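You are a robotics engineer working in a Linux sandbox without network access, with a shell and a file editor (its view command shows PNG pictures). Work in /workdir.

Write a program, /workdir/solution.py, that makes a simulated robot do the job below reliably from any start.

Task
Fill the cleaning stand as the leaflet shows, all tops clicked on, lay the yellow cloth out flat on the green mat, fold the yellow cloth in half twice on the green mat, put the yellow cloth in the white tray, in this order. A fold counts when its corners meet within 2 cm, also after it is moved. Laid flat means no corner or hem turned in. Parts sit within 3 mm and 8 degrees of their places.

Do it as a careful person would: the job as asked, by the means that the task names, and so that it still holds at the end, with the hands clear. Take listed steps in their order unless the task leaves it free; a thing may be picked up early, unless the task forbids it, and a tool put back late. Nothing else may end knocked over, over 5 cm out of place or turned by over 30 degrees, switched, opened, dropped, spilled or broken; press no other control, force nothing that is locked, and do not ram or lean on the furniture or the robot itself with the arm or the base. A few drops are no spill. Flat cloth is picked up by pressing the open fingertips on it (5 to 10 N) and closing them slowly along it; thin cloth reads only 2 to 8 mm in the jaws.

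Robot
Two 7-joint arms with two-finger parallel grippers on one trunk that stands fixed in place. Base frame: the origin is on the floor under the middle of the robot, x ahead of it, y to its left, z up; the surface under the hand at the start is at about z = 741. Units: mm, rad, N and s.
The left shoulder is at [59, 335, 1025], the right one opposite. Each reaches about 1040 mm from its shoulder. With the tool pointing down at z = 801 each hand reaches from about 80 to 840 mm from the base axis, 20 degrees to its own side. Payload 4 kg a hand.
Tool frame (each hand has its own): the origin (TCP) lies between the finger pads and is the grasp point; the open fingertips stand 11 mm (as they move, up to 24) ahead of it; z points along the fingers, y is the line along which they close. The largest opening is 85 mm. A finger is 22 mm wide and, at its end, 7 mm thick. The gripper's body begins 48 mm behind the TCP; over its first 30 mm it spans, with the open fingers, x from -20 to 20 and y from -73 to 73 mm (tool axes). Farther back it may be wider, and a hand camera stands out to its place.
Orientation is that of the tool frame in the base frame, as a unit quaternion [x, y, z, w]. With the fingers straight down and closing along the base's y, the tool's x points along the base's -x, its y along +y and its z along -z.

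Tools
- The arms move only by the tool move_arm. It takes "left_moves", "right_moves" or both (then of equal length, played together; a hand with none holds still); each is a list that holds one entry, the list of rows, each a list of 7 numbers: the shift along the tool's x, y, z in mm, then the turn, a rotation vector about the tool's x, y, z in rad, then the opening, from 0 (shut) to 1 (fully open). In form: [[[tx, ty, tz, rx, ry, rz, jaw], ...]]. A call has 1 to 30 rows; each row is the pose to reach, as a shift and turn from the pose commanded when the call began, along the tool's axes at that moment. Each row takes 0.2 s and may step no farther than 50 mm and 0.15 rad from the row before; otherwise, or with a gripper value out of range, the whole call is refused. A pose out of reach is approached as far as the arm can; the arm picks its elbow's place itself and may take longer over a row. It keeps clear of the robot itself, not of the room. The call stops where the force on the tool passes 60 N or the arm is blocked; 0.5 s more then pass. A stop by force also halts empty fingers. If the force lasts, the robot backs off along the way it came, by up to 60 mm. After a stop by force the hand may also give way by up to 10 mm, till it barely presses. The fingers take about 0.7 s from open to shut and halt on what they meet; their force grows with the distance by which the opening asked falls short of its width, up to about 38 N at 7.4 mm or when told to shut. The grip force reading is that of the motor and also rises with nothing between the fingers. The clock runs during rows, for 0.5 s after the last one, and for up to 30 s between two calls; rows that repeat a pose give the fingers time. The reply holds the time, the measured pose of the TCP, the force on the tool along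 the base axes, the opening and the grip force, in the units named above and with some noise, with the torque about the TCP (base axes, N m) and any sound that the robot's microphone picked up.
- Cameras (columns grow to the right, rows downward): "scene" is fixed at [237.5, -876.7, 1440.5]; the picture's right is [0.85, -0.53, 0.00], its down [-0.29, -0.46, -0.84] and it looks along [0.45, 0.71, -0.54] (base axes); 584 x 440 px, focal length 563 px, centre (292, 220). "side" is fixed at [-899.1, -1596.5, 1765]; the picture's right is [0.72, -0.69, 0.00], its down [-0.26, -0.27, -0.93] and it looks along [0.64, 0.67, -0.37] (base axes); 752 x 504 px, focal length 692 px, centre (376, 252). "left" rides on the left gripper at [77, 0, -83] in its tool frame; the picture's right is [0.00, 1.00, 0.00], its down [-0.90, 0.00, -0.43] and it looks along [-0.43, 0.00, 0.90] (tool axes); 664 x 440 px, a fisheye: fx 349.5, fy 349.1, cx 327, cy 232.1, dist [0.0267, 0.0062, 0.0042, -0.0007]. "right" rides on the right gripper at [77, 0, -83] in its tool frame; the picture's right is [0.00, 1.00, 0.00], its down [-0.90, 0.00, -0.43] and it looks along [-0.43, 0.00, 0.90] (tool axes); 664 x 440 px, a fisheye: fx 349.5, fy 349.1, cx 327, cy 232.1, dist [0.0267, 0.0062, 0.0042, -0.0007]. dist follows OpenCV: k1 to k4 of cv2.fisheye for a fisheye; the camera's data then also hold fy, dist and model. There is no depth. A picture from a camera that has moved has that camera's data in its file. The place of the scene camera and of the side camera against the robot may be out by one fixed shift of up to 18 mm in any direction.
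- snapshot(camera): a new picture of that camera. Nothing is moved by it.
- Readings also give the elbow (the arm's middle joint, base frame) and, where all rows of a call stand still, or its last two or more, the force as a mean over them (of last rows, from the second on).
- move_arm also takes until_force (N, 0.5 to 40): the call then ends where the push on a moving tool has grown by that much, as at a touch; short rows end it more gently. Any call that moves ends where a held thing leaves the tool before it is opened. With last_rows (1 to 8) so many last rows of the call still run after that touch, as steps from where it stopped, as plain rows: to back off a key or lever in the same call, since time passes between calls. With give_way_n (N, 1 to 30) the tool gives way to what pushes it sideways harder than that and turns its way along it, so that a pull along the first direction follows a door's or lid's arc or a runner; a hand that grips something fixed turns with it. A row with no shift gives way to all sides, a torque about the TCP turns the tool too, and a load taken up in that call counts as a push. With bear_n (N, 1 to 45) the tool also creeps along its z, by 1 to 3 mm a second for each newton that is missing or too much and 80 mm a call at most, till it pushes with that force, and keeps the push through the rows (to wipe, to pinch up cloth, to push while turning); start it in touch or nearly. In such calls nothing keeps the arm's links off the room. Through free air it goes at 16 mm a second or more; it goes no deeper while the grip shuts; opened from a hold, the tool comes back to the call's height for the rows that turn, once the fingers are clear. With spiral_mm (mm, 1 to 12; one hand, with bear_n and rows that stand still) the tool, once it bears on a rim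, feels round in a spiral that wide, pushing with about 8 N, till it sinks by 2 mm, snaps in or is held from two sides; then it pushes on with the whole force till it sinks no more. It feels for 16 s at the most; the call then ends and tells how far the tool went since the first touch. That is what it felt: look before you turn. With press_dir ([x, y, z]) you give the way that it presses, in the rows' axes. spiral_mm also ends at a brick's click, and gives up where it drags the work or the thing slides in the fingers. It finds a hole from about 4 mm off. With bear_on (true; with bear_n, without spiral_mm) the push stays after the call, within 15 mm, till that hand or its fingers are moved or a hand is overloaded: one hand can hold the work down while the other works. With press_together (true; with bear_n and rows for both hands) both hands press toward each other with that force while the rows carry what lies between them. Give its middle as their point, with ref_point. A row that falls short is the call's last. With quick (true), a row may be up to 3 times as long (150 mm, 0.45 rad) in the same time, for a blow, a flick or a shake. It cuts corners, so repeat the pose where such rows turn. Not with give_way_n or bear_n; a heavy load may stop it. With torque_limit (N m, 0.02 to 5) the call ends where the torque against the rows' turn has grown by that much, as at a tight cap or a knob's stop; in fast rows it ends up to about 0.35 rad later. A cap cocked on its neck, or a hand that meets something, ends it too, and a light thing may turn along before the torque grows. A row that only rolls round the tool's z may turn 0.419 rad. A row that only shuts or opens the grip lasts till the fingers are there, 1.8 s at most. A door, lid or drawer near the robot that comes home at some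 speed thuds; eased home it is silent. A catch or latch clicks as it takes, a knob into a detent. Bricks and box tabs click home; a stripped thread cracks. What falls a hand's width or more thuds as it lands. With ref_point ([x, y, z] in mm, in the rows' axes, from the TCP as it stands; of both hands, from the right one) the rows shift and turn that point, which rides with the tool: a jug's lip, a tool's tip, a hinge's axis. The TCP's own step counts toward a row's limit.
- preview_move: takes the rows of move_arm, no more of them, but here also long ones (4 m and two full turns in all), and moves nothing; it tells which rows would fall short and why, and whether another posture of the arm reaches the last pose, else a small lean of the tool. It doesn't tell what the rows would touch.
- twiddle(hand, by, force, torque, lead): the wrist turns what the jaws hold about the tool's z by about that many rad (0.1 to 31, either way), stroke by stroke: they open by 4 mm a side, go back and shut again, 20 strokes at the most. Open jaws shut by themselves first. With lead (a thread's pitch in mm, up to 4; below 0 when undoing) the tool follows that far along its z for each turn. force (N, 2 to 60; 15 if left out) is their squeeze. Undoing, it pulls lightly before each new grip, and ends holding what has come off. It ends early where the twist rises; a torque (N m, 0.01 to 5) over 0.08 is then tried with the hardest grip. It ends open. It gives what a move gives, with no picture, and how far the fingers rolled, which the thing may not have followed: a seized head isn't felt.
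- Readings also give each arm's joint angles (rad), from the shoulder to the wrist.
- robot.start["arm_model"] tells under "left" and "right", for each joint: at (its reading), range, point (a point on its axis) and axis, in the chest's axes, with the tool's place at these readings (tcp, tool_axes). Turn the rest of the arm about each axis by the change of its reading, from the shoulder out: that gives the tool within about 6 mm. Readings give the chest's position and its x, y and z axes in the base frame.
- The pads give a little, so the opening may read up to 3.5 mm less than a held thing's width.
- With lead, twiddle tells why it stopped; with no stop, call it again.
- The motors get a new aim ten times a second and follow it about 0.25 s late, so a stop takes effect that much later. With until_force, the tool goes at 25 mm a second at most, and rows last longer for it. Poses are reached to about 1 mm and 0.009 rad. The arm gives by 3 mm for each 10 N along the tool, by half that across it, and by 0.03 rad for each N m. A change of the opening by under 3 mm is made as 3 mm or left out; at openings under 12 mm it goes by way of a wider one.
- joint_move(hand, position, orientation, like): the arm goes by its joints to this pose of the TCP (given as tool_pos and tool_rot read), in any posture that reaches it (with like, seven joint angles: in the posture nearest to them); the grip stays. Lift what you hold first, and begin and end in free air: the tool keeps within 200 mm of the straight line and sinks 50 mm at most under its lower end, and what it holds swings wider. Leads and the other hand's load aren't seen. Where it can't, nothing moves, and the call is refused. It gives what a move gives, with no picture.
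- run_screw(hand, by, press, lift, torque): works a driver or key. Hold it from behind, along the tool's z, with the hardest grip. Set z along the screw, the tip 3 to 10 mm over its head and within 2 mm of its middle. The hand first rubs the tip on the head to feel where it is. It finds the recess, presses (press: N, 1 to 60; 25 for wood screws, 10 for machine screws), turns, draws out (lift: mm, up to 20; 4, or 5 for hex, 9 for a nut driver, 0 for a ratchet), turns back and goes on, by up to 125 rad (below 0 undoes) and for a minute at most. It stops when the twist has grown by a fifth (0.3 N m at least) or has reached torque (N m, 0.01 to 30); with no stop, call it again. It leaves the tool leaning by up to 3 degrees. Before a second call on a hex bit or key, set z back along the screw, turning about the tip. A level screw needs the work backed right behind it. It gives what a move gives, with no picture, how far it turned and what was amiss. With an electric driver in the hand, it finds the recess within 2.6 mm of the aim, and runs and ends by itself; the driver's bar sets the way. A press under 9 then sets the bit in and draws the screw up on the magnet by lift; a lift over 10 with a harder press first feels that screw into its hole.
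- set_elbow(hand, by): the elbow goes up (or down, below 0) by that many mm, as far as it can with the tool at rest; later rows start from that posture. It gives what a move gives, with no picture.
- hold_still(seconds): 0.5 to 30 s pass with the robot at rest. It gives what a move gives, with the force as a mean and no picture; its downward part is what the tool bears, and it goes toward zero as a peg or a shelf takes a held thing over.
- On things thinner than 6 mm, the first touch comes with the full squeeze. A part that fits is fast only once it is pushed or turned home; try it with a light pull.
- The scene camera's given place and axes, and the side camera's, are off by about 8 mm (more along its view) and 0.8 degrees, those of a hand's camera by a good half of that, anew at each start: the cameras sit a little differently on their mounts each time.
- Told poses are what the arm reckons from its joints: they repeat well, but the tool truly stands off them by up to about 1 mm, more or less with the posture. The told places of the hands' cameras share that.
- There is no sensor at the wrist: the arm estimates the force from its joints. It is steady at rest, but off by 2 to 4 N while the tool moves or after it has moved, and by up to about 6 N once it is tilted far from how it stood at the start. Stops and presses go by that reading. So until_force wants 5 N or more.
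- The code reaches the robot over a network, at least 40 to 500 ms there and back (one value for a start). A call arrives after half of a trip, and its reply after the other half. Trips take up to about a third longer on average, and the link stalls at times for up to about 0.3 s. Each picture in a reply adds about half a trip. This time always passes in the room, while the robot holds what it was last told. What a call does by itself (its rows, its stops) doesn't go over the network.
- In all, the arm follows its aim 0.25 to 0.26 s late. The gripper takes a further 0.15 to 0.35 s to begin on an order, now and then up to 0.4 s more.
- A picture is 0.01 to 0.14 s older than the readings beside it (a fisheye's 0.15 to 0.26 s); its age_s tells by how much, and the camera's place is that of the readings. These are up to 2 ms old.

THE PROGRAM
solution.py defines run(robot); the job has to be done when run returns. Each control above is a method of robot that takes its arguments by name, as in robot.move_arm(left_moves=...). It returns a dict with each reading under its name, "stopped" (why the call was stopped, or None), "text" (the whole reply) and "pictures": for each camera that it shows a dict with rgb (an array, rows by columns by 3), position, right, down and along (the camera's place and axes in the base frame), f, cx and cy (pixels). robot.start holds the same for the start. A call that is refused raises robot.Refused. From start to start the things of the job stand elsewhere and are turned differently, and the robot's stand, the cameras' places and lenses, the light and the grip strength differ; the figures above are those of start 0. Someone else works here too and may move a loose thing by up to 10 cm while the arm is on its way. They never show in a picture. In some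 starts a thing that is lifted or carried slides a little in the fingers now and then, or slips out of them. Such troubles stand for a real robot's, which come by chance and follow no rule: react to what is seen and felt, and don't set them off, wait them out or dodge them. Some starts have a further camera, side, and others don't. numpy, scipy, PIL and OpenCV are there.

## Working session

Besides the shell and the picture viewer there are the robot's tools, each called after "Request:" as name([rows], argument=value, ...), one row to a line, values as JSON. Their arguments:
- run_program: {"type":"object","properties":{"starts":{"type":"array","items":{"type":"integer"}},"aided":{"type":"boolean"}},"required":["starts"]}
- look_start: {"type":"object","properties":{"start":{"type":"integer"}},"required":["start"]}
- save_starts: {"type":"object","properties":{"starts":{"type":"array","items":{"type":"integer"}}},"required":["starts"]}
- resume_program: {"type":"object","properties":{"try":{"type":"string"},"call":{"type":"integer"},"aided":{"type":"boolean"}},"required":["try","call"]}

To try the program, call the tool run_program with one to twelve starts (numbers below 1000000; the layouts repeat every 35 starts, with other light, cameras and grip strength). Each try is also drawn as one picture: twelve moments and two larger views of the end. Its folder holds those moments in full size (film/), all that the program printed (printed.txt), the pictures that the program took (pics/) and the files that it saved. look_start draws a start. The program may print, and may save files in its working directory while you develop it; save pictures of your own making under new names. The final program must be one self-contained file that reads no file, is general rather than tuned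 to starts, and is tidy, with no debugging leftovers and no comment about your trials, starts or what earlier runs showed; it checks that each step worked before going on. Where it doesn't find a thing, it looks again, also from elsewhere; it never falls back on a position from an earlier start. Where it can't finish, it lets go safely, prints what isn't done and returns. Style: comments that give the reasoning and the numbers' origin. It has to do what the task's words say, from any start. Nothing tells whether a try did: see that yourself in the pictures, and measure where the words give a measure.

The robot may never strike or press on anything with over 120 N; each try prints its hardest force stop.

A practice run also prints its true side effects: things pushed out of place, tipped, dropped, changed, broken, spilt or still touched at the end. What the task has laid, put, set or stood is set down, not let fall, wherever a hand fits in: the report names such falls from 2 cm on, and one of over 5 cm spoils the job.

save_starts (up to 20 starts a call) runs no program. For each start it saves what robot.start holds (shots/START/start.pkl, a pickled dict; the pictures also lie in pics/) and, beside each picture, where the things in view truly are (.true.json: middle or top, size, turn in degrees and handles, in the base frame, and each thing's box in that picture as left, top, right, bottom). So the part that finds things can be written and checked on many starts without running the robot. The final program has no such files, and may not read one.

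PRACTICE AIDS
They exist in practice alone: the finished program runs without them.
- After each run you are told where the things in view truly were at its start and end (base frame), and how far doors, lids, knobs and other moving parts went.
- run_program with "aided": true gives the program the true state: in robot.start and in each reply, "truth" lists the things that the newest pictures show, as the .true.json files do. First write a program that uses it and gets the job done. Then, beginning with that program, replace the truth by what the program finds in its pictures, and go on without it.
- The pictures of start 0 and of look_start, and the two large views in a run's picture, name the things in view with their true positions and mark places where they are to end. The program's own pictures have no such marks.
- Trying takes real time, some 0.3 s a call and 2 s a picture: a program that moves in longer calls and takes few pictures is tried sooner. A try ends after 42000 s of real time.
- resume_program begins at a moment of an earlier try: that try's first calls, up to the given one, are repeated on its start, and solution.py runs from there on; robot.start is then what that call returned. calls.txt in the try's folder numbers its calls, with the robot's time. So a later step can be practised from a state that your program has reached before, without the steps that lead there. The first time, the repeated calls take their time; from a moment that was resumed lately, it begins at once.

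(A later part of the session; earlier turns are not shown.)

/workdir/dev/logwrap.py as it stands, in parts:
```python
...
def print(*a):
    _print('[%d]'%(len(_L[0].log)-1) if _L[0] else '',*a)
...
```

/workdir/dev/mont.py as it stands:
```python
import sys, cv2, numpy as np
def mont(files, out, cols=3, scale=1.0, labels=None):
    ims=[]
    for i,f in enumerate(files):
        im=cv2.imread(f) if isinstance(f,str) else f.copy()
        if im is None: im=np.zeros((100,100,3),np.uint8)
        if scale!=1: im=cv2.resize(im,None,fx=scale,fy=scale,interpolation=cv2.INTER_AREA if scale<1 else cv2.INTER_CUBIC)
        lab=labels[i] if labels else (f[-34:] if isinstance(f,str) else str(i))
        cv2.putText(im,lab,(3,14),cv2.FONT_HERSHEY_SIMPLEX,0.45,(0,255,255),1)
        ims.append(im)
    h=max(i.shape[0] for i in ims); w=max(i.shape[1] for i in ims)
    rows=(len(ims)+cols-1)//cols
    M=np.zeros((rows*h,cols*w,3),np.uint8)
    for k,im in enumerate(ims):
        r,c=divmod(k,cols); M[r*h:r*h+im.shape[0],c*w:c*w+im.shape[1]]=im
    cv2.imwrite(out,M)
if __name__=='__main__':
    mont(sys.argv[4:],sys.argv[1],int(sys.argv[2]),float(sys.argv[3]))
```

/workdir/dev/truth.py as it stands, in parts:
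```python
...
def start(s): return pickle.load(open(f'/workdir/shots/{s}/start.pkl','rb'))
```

Request:
run_program(starts=[1], aided=true)

```text
start 1: the program ran to its end; ended at 65 s after 33 calls; force stops 0; side effects: cl cloth is still touched; picture: runs/005_start1/film.png
truly, at the start (base frame, mm): screen spray bottle middle [509.0, 422.0, 779.0], turned -73.0 degrees; dust blower bulb middle [516.0, 265.0, 776.0], turned -130.0 degrees; glue remover bottle middle [427.0, 496.0, 769.0], turned 167.0 degrees; swab tube middle [544.0, 377.0, 772.0], turned -44.0 degrees; lens brush middle [588.0, 294.0, 770.0], turned -103.0 degrees; spray cap middle [601.0, 369.0, 748.0], turned -54.0 degrees; blower nozzle middle [567.0, 494.0, 743.0], turned -120.0 degrees; dropper cap middle [430.0, 265.0, 744.0], turned -1.0 degrees; swab cap middle [408.0, 319.0, 744.0], turned 169.0 degrees; yellow cloth middle [592.0, -299.0, 753.0], its own corners [[651.0, -238.0, 746.0], [662.0, -316.0, 737.0], [543.0, -359.0, 736.0], [497.0, -226.0, 736.0]], 28% lying open; green mat top [636.0, 48.0, 737.0], turned -83.0 degrees; tray top [946.0, -234.0, 739.0], turned -58.0 degrees; cleaning stand middle [668.0, 384.0, 750.0], turned -83.0 degrees; leaflet middle [935.0, 308.0, 868.0], turned -81.0 degrees
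truly, at the end (base frame, mm): screen spray bottle middle [509.0, 422.0, 779.0], turned -73.0 degrees; dust blower bulb middle [516.0, 265.0, 776.0], turned -130.0 degrees; glue remover bottle middle [427.0, 496.0, 769.0], turned 167.0 degrees; swab tube middle [544.0, 377.0, 772.0], turned -44.0 degrees; lens brush middle [588.0, 294.0, 770.0], turned -103.0 degrees; spray cap middle [601.0, 369.0, 748.0], turned -54.0 degrees; blower nozzle middle [567.0, 494.0, 743.0], turned -120.0 degrees; dropper cap middle [430.0, 265.0, 744.0], turned -1.0 degrees; swab cap middle [408.0, 319.0, 744.0], turned 169.0 degrees; yellow cloth middle [653.0, -173.0, 752.0], its own corners [[615.0, -56.0, 738.0], [663.0, -144.0, 738.0], [591.0, -122.0, 738.0], [598.0, -197.0, 770.0]], 22% lying open; green mat top [636.0, 48.0, 737.0], turned -83.0 degrees; tray top [946.0, -234.0, 739.0], turned -58.0 degrees; white tray middle [946.0, -234.0, 748.0], turned -58.0 degrees; teal mailer left inner wall middle [644.0, -567.0, 737.0], turned to 0.0 degrees (shut 90.0, open 0.0); teal mailer left wall top middle [648.0, -604.0, 737.0], turned to 0.0 degrees (shut 90.0, open 0.0); cleaning stand middle [668.0, 384.0, 750.0], turned -83.0 degrees
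truly, parts that move: teal mailer left inner wall turns from 90 (shut) to 0 (open) degrees: 0 at the start, 0 to 0 on the way, 0 at the end; teal mailer left wall top turns from 90 (shut) to 0 (open) degrees: 0 at the start, 0 to 0 on the way, 0 at the end; teal mailer left outer wall turns from 90 (shut) to 0 (open) degrees: 0 at the start, 0 to 0 on the way, 0 at the end; teal mailer left front ear turns from 90 (shut) to 0 (open) degrees: -0 at the start, -0 to -0 on the way, -0 at the end
09.6, 1208.7] None F [0.5, 0.3, -1.4] op 2.3 t 48.0 real 3.7 []
[24] snap real 1.3
[24] CLOTH {'name': 'yellow cloth', 'centre': [579.0, -119.0, 1031.0], 'corners': [[640.0, -61.0, 955.0], [513.0, -61.0, 996.0], [520.0, -189.0, 934.0], [616.0, -157.0, 861.0]], 'top_z': 1199.0, 'own_corners': [[513.0, -61.0, 996.0], [622.0, -148.0, 853.0], [571.0, -86.0, 924.0], [525.0, -99.0, 1187.0]], 'lies_open': 0.15}
[25] go right [ 560 -100 1230] -> [555.0, -108.5, 1214.9] None F [-1.4, 0.9, -2.4] op 2.3 t 49.9 real 4.7 []
[26] snap real 1.7
[26] CLOTH {'name': 'yellow cloth', 'centre': [581.0, -111.0, 1037.0], 'corners': [[627.0, -139.0, 868.0], [623.0, -39.0, 961.0], [501.0, -68.0, 1002.0], [543.0, -195.0, 942.0]], 'top_z': 1204.0, 'own_corners': [[501.0, -68.0, 1002.0], [631.0, -129.0, 860.0], [569.0, -81.0, 931.0], [524.0, -110.0, 1192.0]], 'lies_open': 0.15}
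[27] jm [560.0, 350.2, 1100.7] [0.129, 0.461, 0.312, 1.096, -0.138, 1.604, 0.148] [248.0, 311.0, 1401.2] 54.4 None
[28] go right [ 630  150 1200] -> [560.4, -89.0, 1214.7] None F [-0.1, -0.4, -1.4] op 2.3 t 56.0 real 4.5 []
[29] go right [ 630 -200  790] -> [629.8, -200.8, 790.5] None F [-0.2, 1.0, 0.9] op 2.3 t 60.4 real 13.2 []
[30] snap real 1.3
[31] snap real 1.8
[31] CLOTH {'name': 'yellow cloth', 'centre': [653.0, -173.0, 752.0], 'corners': [[644.0, -55.0, 739.0], [615.0, -56.0, 738.0], [595.0, -233.0, 736.0], [716.0, -220.0, 764.0]], 'top_z': 785.0, 'own_corners': [[615.0, -56.0, 738.0], [663.0, -144.0, 738.0], [591.0, -122.0, 738.0], [598.0, -197.0, 770.0]], 'lies_open': 0.22}
[32] go left [ 650   50 1000] -> [649.4, 49.8, 998.5] None F [-1.1, 0.9, -1.6] op 85.1 t 64.0 real 10.0 []
[33] snap real 1.8
[33] time_s: 64.0
left_tool_pos: [649.4, 49.8, 998.5]
left_tool_rot: [1.0, 0.0, -0.001, 0.002]
left_contact_force: [-1.1, 0.9, -1.6]
left_ft_torque: [-0.13, -0.06, 0.05]
left_opening: 85.1
left_gripper_force: 0.1
left_joint angles: [0.506, 0.941, 0.271, 0.524, -0.222, 1.691, -0.37]
left_elbow: [360.9, 169.9, 1271.1]
right_tool_pos: [629.8, -201.2, 790.4]
right_tool_rot: [1.0, -0.001, 0.0, -0.001]
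right_contact_force: [-0.2, 1.0, 0.5]
right_ft_torque: [-0.16, -0.37, -0.04]
right_opening: 2.3
right_gripper_force: 39.9
right_joint angles: [0.12, 0.916, -0.194, 1.293, 0.187, 0.948, -0.349]
right_elbow: [390.9, -296.0, 1281.9]
left joints allow a turn about the tool's z of: [3.491, -2.793]
chest position: [-0.0, -0.1, 1024.8]
chest axes: [[1.0, -0.0001, 0.0], [0.0001, 1.0, 0.0], [0.0, 0.0, 1.0]]
real time 137
```

```bash
cd /workdir; grep -v "snap\|^left_\|^right_" runs/005_start1/printed.txt | head -16 | cut -c1-330; cat > dev/pics.py <<'E'
import sys,glob; sys.path.insert(0,'/workdir/dev')
from mont import *
run=glob.glob('/workdir/runs/%03d_*'%int(sys.argv[1]))[0]
f=[x for x in sorted(glob.glob(run+'/pics/*.png'),key=lambda x:int(x.split('/')[-1].split('_')[0])) if '/000_' not in x]
idx=list(range(len(f)))
sel=eval(sys.argv[2]) if len(sys.argv)>2 else idx
cols=int(sys.argv[3]) if len(sys.argv)>3 else 4; sc=float(sys.argv[4]) if len(sys.argv)>4 else 0.65
mont([f[i] for i in sel],'/workdir/view/a.png',cols,sc,['%d %s'%(i,f[i].split('/')[-1][:-4]) for i in sel]); print(len(f))
E
python3 dev/pics.py 5
```

```text
[1] jm [560.1, 300.0, 1000.1] [0.086, 0.49, 0.045, 1.36, -0.023, 1.292, -0.042] [258.1, 317.9, 1396.1] 8.8 None
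[2] jm [599.9, -300.2, 949.4] [0.105, 0.621, 0.096, 1.3, -0.063, 1.223, -0.007] [305.0, -310.0, 1366.2] 17.0 None
[3] CLOTH {'name': 'yellow cloth', 'centre': [592.0, -299.0, 753.0], 'corners': [[674.0, -316.0, 745.0], [651.0, -238.0, 746.0], [492.0, -239.0, 738.0], [575.0, -417.0, 746.0]], 'top_z': 793.0, 'own_corners': [[651.0, -238.0, 746.0], [662.0, -316.0, 737.0], [543.0, -359.0, 736.0], [497.0, -226.0, 736.0]], 'lies_open': 0.28}
[4] go right [ 511. -242.  836.] -> [510.5, -242.6, 836.5] None F [-0.2, 0.2, -0.4] op 43.2 t 19.1 real 0.9 []
[6] go right [ 511. -242.  781.] -> [511.3, -241.8, 780.5] None F [0.4, 0.5, 1.6] op 43.2 t 20.7 real 1.1 []
[8] go right [ 511. -242.  746.] -> [510.8, -242.0, 759.0] stopped in row 6 (right hand): the force on the tool changed by as much as was asked; the commanded pose now lies on the row's line, as far along as the tool got F [-0.3, 0.6, 1.8] op 43.2 t 23.3 real 3.3 []
[9] rows [512.5, -242.1, 760.6] None F [-2.8, 0.4, 8.1] op 5.0 6.6 t 32.1 {'left_mean force': [-1.26, 2.32, -1.74], 'right_mean force': [-1.77, 0.13, 6.98]}
[11] go right [ 511. -242.  886.] -> [510.4, -242.1, 882.1] None F [-1.1, 1.5, -2.6] op 2.3 t 34.5 real 4.9 []
[13] CLOTH {'name': 'yellow cloth', 'centre': [578.0, -282.0, 771.0], 'corners': [[671.0, -316.0, 747.0], [657.0, -242.0, 749.0], [478.0, -241.0, 862.0], [509.0, -375.0, 736.0]], 'top_z': 874.0, 'own_corners': [[657.0, -242.0, 749.0], [661.0, -316.0, 738.0], [508.0, -318.0, 736.0], [478.0, -241.0, 862.0]], 'lies_open': 0.25}
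[14] go right [ 560 -100 1230] -> [553.8, -111.5, 1200.5] None F [-0.4, -1.0, -2.0] op 2.3 t 38.2 real 8.7 []
[15] jm [560.4, 230.6, 979.9] [-0.511, 0.798, -0.293, 1.506, -0.852, 1.367, -0.892] [318.9, 482.0, 1320.0] 41.7 None
[18] CLOTH {'name': 'yellow cloth', 'centre': [580.0, -116.0, 1022.0], 'corners': [[621.0, -153.0, 853.0], [639.0, -55.0, 946.0], [511.0, -64.0, 984.0], [524.0, -183.0, 925.0]], 'top_z': 1191.0, 'own_corners': [[511.0, -64.0, 984.0], [627.0, -144.0, 845.0], [570.0, -80.0, 917.0], [523.0, -108.0, 1180.0]], 'lies_open': 0.15}
[19] go right [ 560 -100 1230] -> [554.0, -111.1, 1202.8] None F [-0.9, 0.1, -1.4] op 2.3 t 44.3 real 4.1 []
[20] CLOTH {'name': 'yellow cloth', 'centre': [580.0, -117.0, 1025.0], 'corners': [[646.0, -65.0, 949.0], [519.0, -53.0, 987.0], [515.0, -174.0, 927.0], [615.0, -160.0, 856.0]], 'top_z': 1193.0, 'own_corners': [[519.0, -53.0, 987.0], [623.0, -152.0, 848.0], [577.0, -81.0, 920.0], [524.0, -103.0, 1182.0]], 'lies_open': 0.15}
[21] go right [ 560 -100 1230] -> [554.3, -109.8, 1208.8] None F [0.1, 0.9, -1.1] op 2.3 t 46.3 real 5.1 []
[22] CLOTH {'name': 'yellow cloth', 'centre': [579.0, -121.0, 1030.0], 'corners': [[655.0, -87.0, 955.0], [539.0, -39.0, 994.0], [503.0, -158.0, 931.0], [604.0, -172.0, 861.0]], 'top_z': 1199.0, 'own_corners': [[539.0, -39.0, 994.0], [614.0, -166.0, 853.0], [586.0, -84.0, 926.0], [528.0, -94.0, 1187.0]], 'lies_open': 0.16}
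16
```

View /workdir/view/a.png

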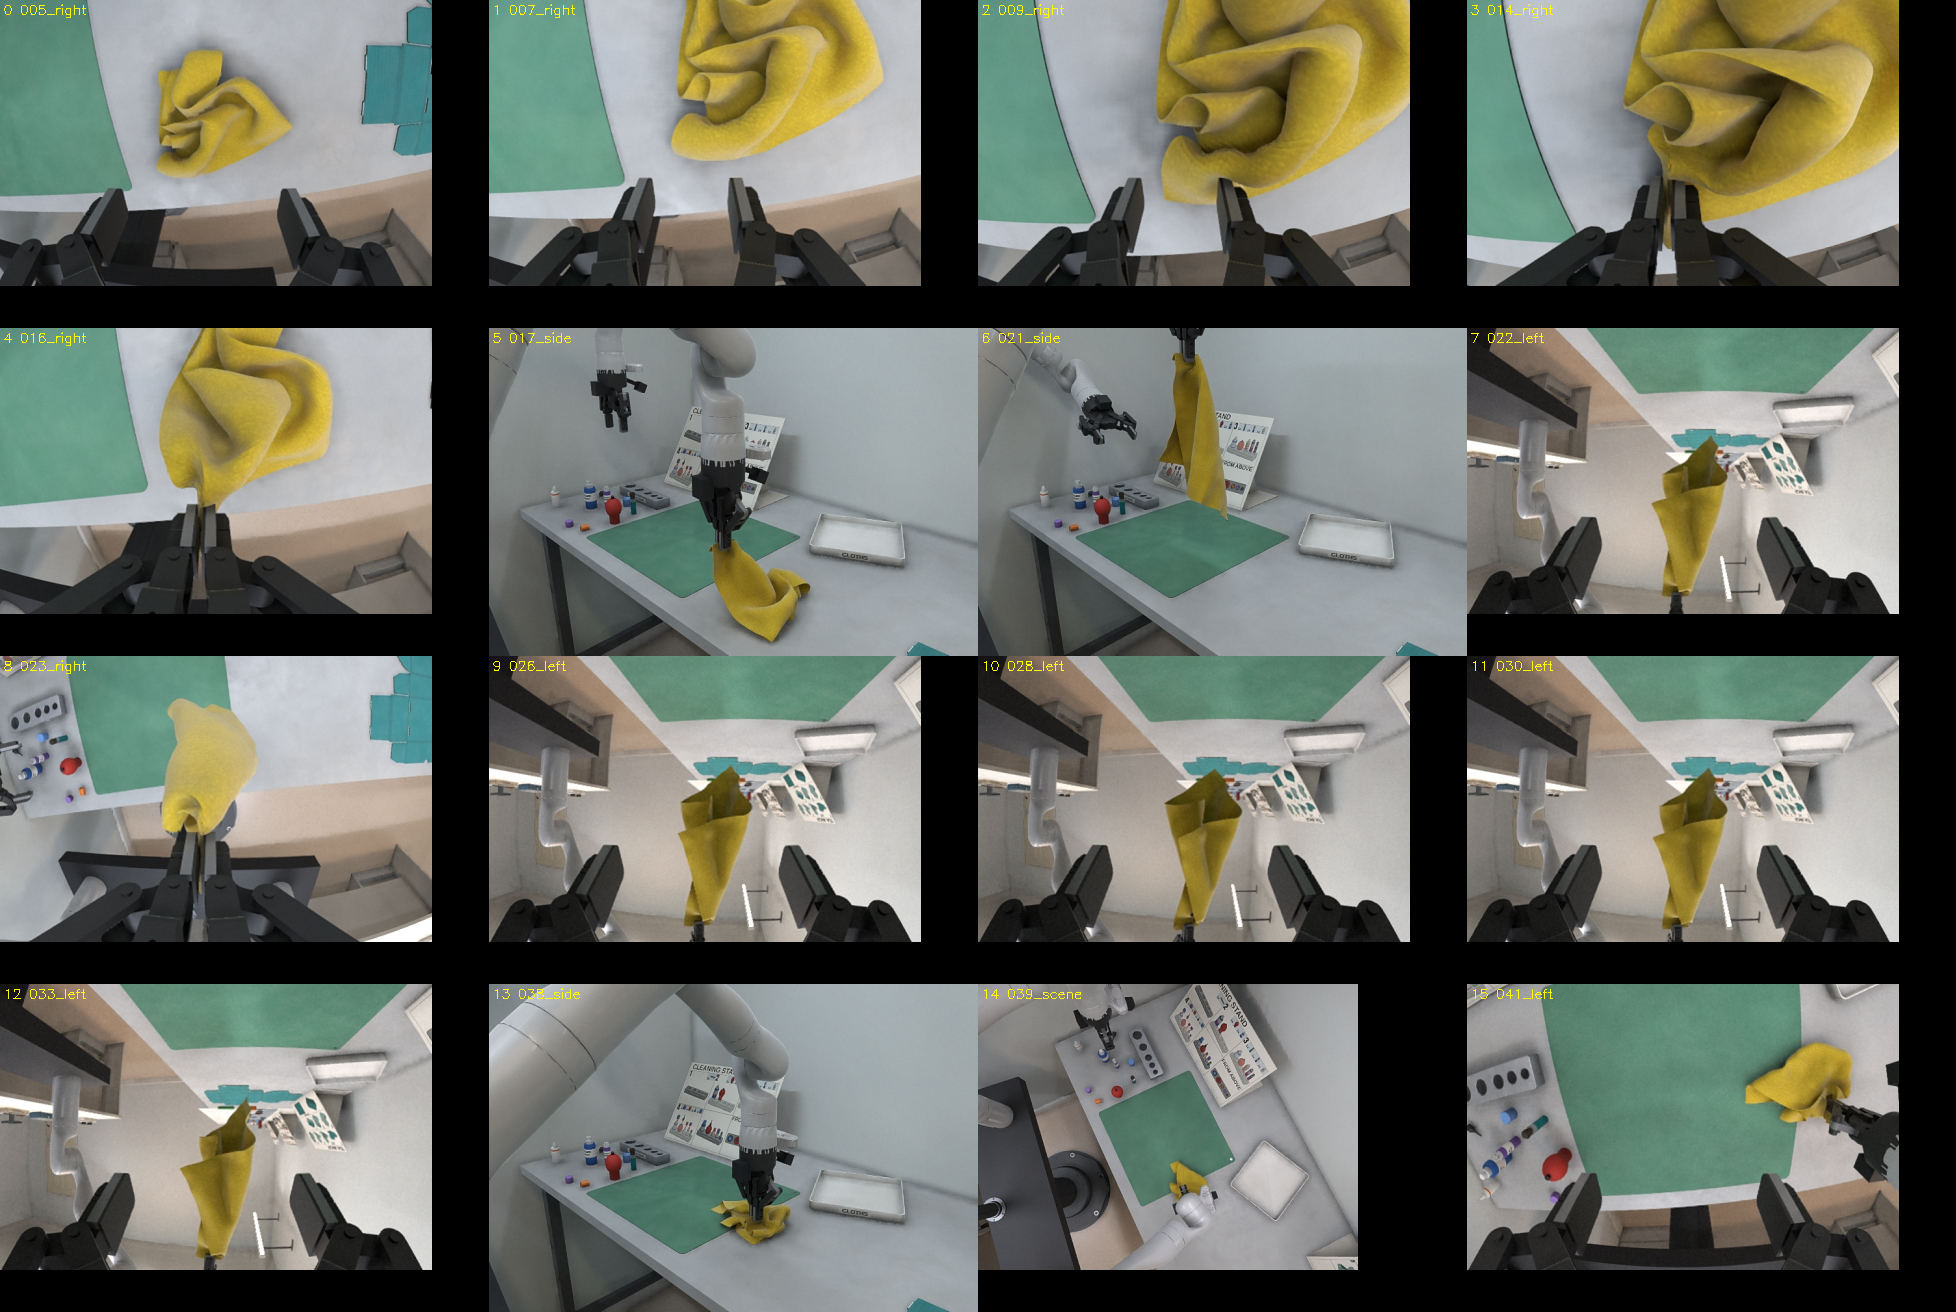

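```bash
cd /workdir; mkdir -p dev/src
cat > dev/src/00_head.py <<'E'
"""Fill the cleaning stand, then spread, fold and put away the yellow cloth."""
import cv2
import numpy as np
from scipy import ndimage
from scipy.optimize import least_squares
from scipy.spatial.transform import Rotation

HANDS = ("left", "right")
UP = np.array([0.0, 0.0, 1.0])
FULL_OPENING = 85.0


class Trouble(Exception):
    """A step did not go as planned; whoever catches this looks again and retries."""


# ---------------------------------------------------------------- geometry

def norm(v):
    return float(np.linalg.norm(v))


def unit(v):
    v = np.asarray(v, float)
    return v / np.maximum(np.linalg.norm(v, axis=-1, keepdims=True), 1e-9)


def wrap(angle):
    return (angle + np.pi) % (2 * np.pi) - np.pi


def heading(angle):
    return np.array([np.cos(angle), np.sin(angle), 0.0])


def bearing(v):
    return float(np.arctan2(v[1], v[0]))


def at_height(p, z):
    return np.array([p[0], p[1], z], float)


def turn(rotvec):
    return cv2.Rodrigues(np.asarray(rotvec, float))[0]


def rotvec_of(rot):
    return Rotation.from_matrix(rot).as_rotvec()


def swing(a, b):
    """Rotation vector of the shortest turn that takes unit vector a to b."""
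    axis = np.cross(a, b)
    return unit(axis) * np.arctan2(norm(axis), np.dot(a, b))


def tool_rot(yaw, lean=(0.0, 0.0, 0.0)):
    """Fingers down with the camera's side toward `yaw`, then tipped so that the
    fingers point toward the level vector `lean` by its length in rad."""
    x = heading(yaw)
    return turn(np.cross(lean, UP)) @ np.column_stack([x, np.cross(x, UP), -UP])


def yaw_and_lean(rot):
    """The inverse of tool_rot."""
    tip = swing(-UP, rot[:, 2])
    return bearing(turn(-tip) @ rot[:, 0]), np.cross(UP, tip)


E
cat > dev/src/10_cam.py <<'E'
# ---------------------------------------------------------------- pictures

class View:
    """A hand camera's picture and the fisheye projection that goes with it."""

    def __init__(self, picture, hand, mount=np.zeros(6)):
        self.hand = hand
        self.rgb = np.ascontiguousarray(picture["rgb"], np.uint8)
        self.focal = np.array([picture["f"], picture.get("fy", picture["f"])], float)
        self.centre = np.array([picture["cx"], picture["cy"]], float)
        self.told_pos = np.array(picture["position"], float)
        self.told_rot = np.column_stack([picture[k] for k in ("right", "down", "along")])
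        # Radius in the picture (in focal lengths) against the angle off the axis.
        self.angles = np.linspace(0.0, 1.55, 400)
        if picture.get("model") == "fisheye":
            self.radii = self.angles * np.polyval([*picture["dist"][::-1], 1.0], self.angles ** 2)
        else:
            self.radii = np.tan(self.angles)
        self.remount(mount)

    def remount(self, mount):
        """Correct the told pose by the mount's error: shift and turn in camera axes."""
        self.pos = self.told_pos + self.told_rot @ mount[:3]
        self.rot = self.told_rot @ turn(mount[3:])

    def project(self, points):
        local = (np.asarray(points, float) - self.pos) @ self.rot
        off_axis = np.maximum(np.hypot(local[..., 0], local[..., 1]), 1e-9)
        radius = np.interp(np.arctan2(off_axis, local[..., 2]), self.angles, self.radii)
        return local[..., :2] * (radius / off_axis)[..., None] * self.focal + self.centre

    def rays(self, pixels):
        flat = (np.asarray(pixels, float) - self.centre) / self.focal
        angle = np.interp(np.linalg.norm(flat, axis=-1), self.radii, self.angles)[..., None]
        return np.concatenate([unit(flat) * np.sin(angle), np.cos(angle)], -1) @ self.rot.T

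    def on_plane(self, pixels, z):
        rays = self.rays(pixels)
        return self.pos + rays * ((z - self.pos[2]) / np.minimum(rays[..., 2:], -1e-3))

    def inside(self, pixels, margin=0):
        rows, columns = self.rgb.shape[:2]
        u, v = pixels[..., 0], pixels[..., 1]
        return (u >= margin) & (v >= margin) & (u <= columns - 1 - margin) & (v <= rows - 1 - margin)


def sample(image, pixels):
    """Bilinear values of an image at an array of (column, row) places."""
    pixels = np.asarray(pixels, np.float32)
    grid = pixels if pixels.ndim == 3 else pixels.reshape(1, -1, 2)
    values = cv2.remap(image, grid, None, cv2.INTER_LINEAR, borderMode=cv2.BORDER_REPLICATE)
    return values.reshape(pixels.shape[:-1] + image.shape[2:])


E
cat > dev/src/20_arm.py <<'E'
# ---------------------------------------------------------------- arms

class Arm:
    """Kinematics of one arm, from robot.start["arm_model"]."""

    def __init__(self, start, hand):
        model = start["arm_model"][hand]
        origin, axes = np.array(start["chest position"]), np.array(start["chest axes"])
        self.zero = np.array(model["at"])
        self.limits = np.array(model["range"])
        self.points = origin + np.array(model["point"]) @ axes
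        self.axes = unit(np.array(model["axis"]) @ axes)
        self.tcp = origin + np.array(model["tcp"]) @ axes
        self.tool = Rotation.from_matrix((np.array(model["tool_axes"]) @ axes).T).as_matrix()
        self.shoulder, elbow, wrist = self.points[[1, 3, 5]]
        self.span = norm(elbow - self.shoulder) + norm(wrist - elbow)
        self.hand_length = norm(self.tcp - wrist)

    def forward(self, joints):
        """TCP, tool axes, and a point on and the direction of every joint's axis."""
        rot, shift, points, axes = np.eye(3), np.zeros(3), [], []
        for point, axis, angle in zip(self.points, self.axes, joints - self.zero):
            points.append(rot @ point + shift)
            axes.append(rot @ axis)
            step = turn(axis * angle)
            shift, rot = shift + rot @ (point - step @ point), rot @ step
        return rot @ self.tcp + shift, rot @ self.tool, np.array(points), np.array(axes)

    def follow(self, joints, pos, rot, elbow_y=None, rounds=3):
        """Joint angles at a nearby pose, by least joint motion as the robot picks them;
        with elbow_y, the one posture that has the elbow at that y."""
        for _ in range(rounds):
            tcp, tool, points, axes = self.forward(joints)
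            jacobian = np.vstack([np.cross(axes, tcp - points).T / 1000, axes.T])
            error = np.r_[(pos - tcp) / 1000, cv2.Rodrigues(rot @ tool.T)[0].ravel()]
            if elbow_y is not None:
                sway = np.cross(axes, points[3] - points)[:, 1] * (np.arange(7) < 3) / 1000
                jacobian = np.vstack([jacobian, sway])
                error = np.r_[error, np.clip(elbow_y - points[3, 1], -20, 20) / 1000]
            damped = jacobian @ jacobian.T + 1e-5 * np.eye(len(error))
            step = jacobian.T @ np.linalg.solve(damped, error)
            joints = joints + step * min(1.0, 0.5 / max(np.abs(step).max(), 1e-9))
        return joints

    def spare_reach(self, pos, rot):
        """How much farther from the shoulder the wrist could be."""
        return self.span - norm(pos - self.hand_length * rot[:, 2] - self.shoulder)

    def outward(self, pos):
        return bearing(pos - self.shoulder)

    def between(self, start, end, share):
        """The pose that share of the way from one pose to another. The wrist's stop lies
        where the camera faces the shoulder, so the yaw always goes round the other way."""
        numbers = []
        for pos, rot in (start, end):
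            yaw, lean = yaw_and_lean(rot)
            numbers.append(np.r_[pos, self.outward(pos) + wrap(yaw - self.outward(pos)), lean])
        mixed = numbers[0] + share * (numbers[1] - numbers[0])
        return mixed[:3], tool_rot(mixed[3], mixed[4:])


class Rig:
    """The robot, moved by poses in the base frame."""

    def __init__(self, robot):
        self.robot = robot
        self.state = robot.start
        self.arms = {hand: Arm(robot.start, hand) for hand in HANDS}
        self.jaws = {hand: FULL_OPENING for hand in HANDS}
        self.mounts = {hand: np.zeros(6) for hand in HANDS}

    def pos(self, hand):
        return np.array(self.state[hand + "_tool_pos"], float)

    def rot(self, hand):
        return Rotation.from_quat(self.state[hand + "_tool_rot"]).as_matrix()

    def pose(self, hand):
        return self.pos(hand), self.rot(hand)

    def joints(self, hand):
        return np.array(self.state[hand + "_joint angles"], float)

    def opening(self, hand):
        return self.state[hand + "_opening"]

    def force(self, hand):
        return np.array(self.state[hand + "_contact_force"], float)

    def look(self, hand):
        return View(self.robot.snapshot(camera=hand)["pictures"][hand], hand, self.mounts[hand])

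    def steps(self, routes, stride):
        """Cut routes (hand: list of poses, played together) into rows of at most
        `stride` mm and 0.13 rad, which leaves room under the limit of 0.15 rad."""
        rows = {hand: [] for hand in routes}
        here = {hand: self.pose(hand) for hand in routes}
        for leg in zip(*routes.values()):
            count = 1
            for hand, goal in zip(routes, leg):
                probe = [self.arms[hand].between(here[hand], goal, s)[1] for s in np.linspace(0, 1, 5)]
                angle = 4 * max(norm(rotvec_of(a.T @ b)) for a, b in zip(probe, probe[1:]))
                count = max(count, int(np.ceil(max(norm(goal[0] - here[hand][0]) / stride, angle / 0.13))))
            for hand, goal in zip(routes, leg):
                rows[hand] += [self.arms[hand].between(here[hand], goal, (k + 1) / count) for k in range(count)]
                here[hand] = goal
        return rows

    def send(self, rows, **options):
        """One move_arm call; rows are (shift, turn, opening in mm) in the tool's axes."""
        moves = {hand + "_moves": [[[*map(float, shift), *map(float, spin), float(np.clip(jaw / FULL_OPENING, 0, 1))]
                                    for shift, spin, jaw in own]] for hand, own in rows.items()}
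        try:
            self.state = self.robot.move_arm(**moves, **options)
        except self.robot.Refused as refusal:
            raise Trouble(f"a move was refused: {refusal}") from None
        for hand, own in rows.items():
            self.jaws[hand] = own[-1][2]
        return self.state["stopped"]

    def play(self, routes, stride=45.0, jaw=None, **options):
        """Run routes; returns why the robot stopped early, or None."""
        poses = self.steps(routes, stride)
        while any(poses.values()):
            rows = {}
            for hand, own in poses.items():
                pos, rot = self.pose(hand)
                opening = self.jaws[hand] if jaw is None else jaw
                rows[hand] = [((p - pos) @ rot, rotvec_of(rot.T @ r), opening) for p, r in own[:30]]
            # A rotation vector flips over at half a turn, so a call ends before that.
            count = min(next((k for k, row in enumerate(own) if norm(row[1]) > 2.9), len(own))
                        for own in rows.values())
            stopped = self.send({hand: own[:max(count, 1)] for hand, own in rows.items()}, **options)
            if stopped:
                return stopped
            poses = {hand: own[max(count, 1):] for hand, own in poses.items()}
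        return None

    def move(self, hand, pos, rot=None, **options):
        rot = self.rot(hand) if rot is None else rot
        return self.play({hand: [(np.asarray(pos, float), rot)]}, **options)

    def fingers(self, hands, openings, **options):
        """Stand still and step the fingers through openings (mm), one a row."""
        still = np.zeros(3)
        return self.send({hand: [(still, still, jaw) for jaw in openings] for hand in hands}, **options)

    def tuck_elbow(self, hand, elbow_y):
        """Swing the elbow to that y with the tool staying where it is."""
        pos, rot = self.pose(hand)
        like = self.arms[hand].follow(self.joints(hand), pos, rot, elbow_y, rounds=25)
        try:
            self.state = self.robot.joint_move(hand=hand, position=pos.tolist(), like=like.tolist(),
                                               orientation=Rotation.from_matrix(rot).as_quat().tolist())
        except self.robot.Refused as refusal:
            raise Trouble(f"the elbow could not be moved: {refusal}") from None


E
cat > dev/build.sh <<'E'
#!/bin/bash
# usage: build.sh [experiment.py]  (no arg: final)
cd /workdir
if [ -z "$1" ]; then cat dev/src/*.py > solution.py
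else cat dev/src/*.py | sed 's/^def run(robot)/def final_run(robot)/' > solution.py; cat dev/logwrap.py "$@" >> solution.py; fi
cat dev/src/*.py > dev/sol.py
python3 -m py_compile solution.py
E
chmod +x dev/build.sh
cat > dev/e1.py <<'E'
def main(robot):
    g=Rig(robot); T=robot.truth
    m=np.array(T['green mat']['top']); 
    def mv(h,p,R,**k):
        s=g.move(h,p,R,**k); print('mv',h,np.round(p),np.round(g.pos(h)-p,1),s,g.state[h+'_elbow'],g.state[h+'_joint angles'],g.state['time_s'])
    def aim(h,target,dist,yaw,lean=(0,0,0),**k):
        R=tool_rot(yaw,np.array(lean,float)); d=R@unit([-0.2,0,1]); p=target-d*dist-R@[77,0,-83]
        mv(h,p,R,**k); g.look(h)
    mv('right',np.array([420,-380,1020.]),tool_rot(1.5))
    g.tuck_elbow('left',250)
    for h,sg in (('left',-1),('right',1)):
        c=m+[-70,-sg*70,0]
        o=g.arms[h].outward(c)
        for dist,yaw,lean in ((370,2.3*sg,0.2),(300,1.2*sg,0.5),(380,0,0.1),(250,0,0.7),(330,-1.2*sg,0.1),(230,-2.2*sg,0.15)):
            aim(h,c,dist,o+yaw,heading(o)*lean)
        if h=='left':
            mv('left',np.array([480,m[1]+300,1050.]),tool_rot(0)); g.tuck_elbow('left',250)
    mv('right',np.array([480,-380,1020.]),tool_rot(0))
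    c=np.array(T['yellow cloth']['centre'])
    for d in ((0,0),(0,60),(-60,0),(0,-60)):
        aim('right',c+[d[0],d[1],0],280,0,(0.3,0,0))
    s=np.array(T['cleaning stand']['centre'])
    aim('left',s+[-150,0,0],380,0,(0.3,0,0))
    aim('left',s+[-130,-60,0],380,-1.57)
    aim('left',s+[-130,20,0],330,-1.57,(0,0.2,0))
    aim('left',s,230,-1.57)
    aim('left',s,230,0,(0.2,0,0))
    for n in ['screen spray bottle','dust blower bulb','glue remover bottle','swab tube','lens brush','spray cap','blower nozzle','dropper cap','swab cap']:
        c=np.array(T[n]['centre']); c[2]=m[2]+135
        print(n)
        mv('left',c+[0,-45,0],tool_rot(-1.57,(0,0.1,0))); g.look('left')
    for x in (-220,-150,-80):
        mv('left',s+[x,-190,50],tool_rot(-1.57,(0,0.6,0))) if x!=-220 else (mv('left',s+[x,-190,130],tool_rot(-1.57,(0,0.6,0))),mv('left',s+[x,-190,50],tool_rot(-1.57,(0,0.6,0))))
        g.look('left')
E
dev/build.sh dev/e1.py
```

```text
(no output)
```

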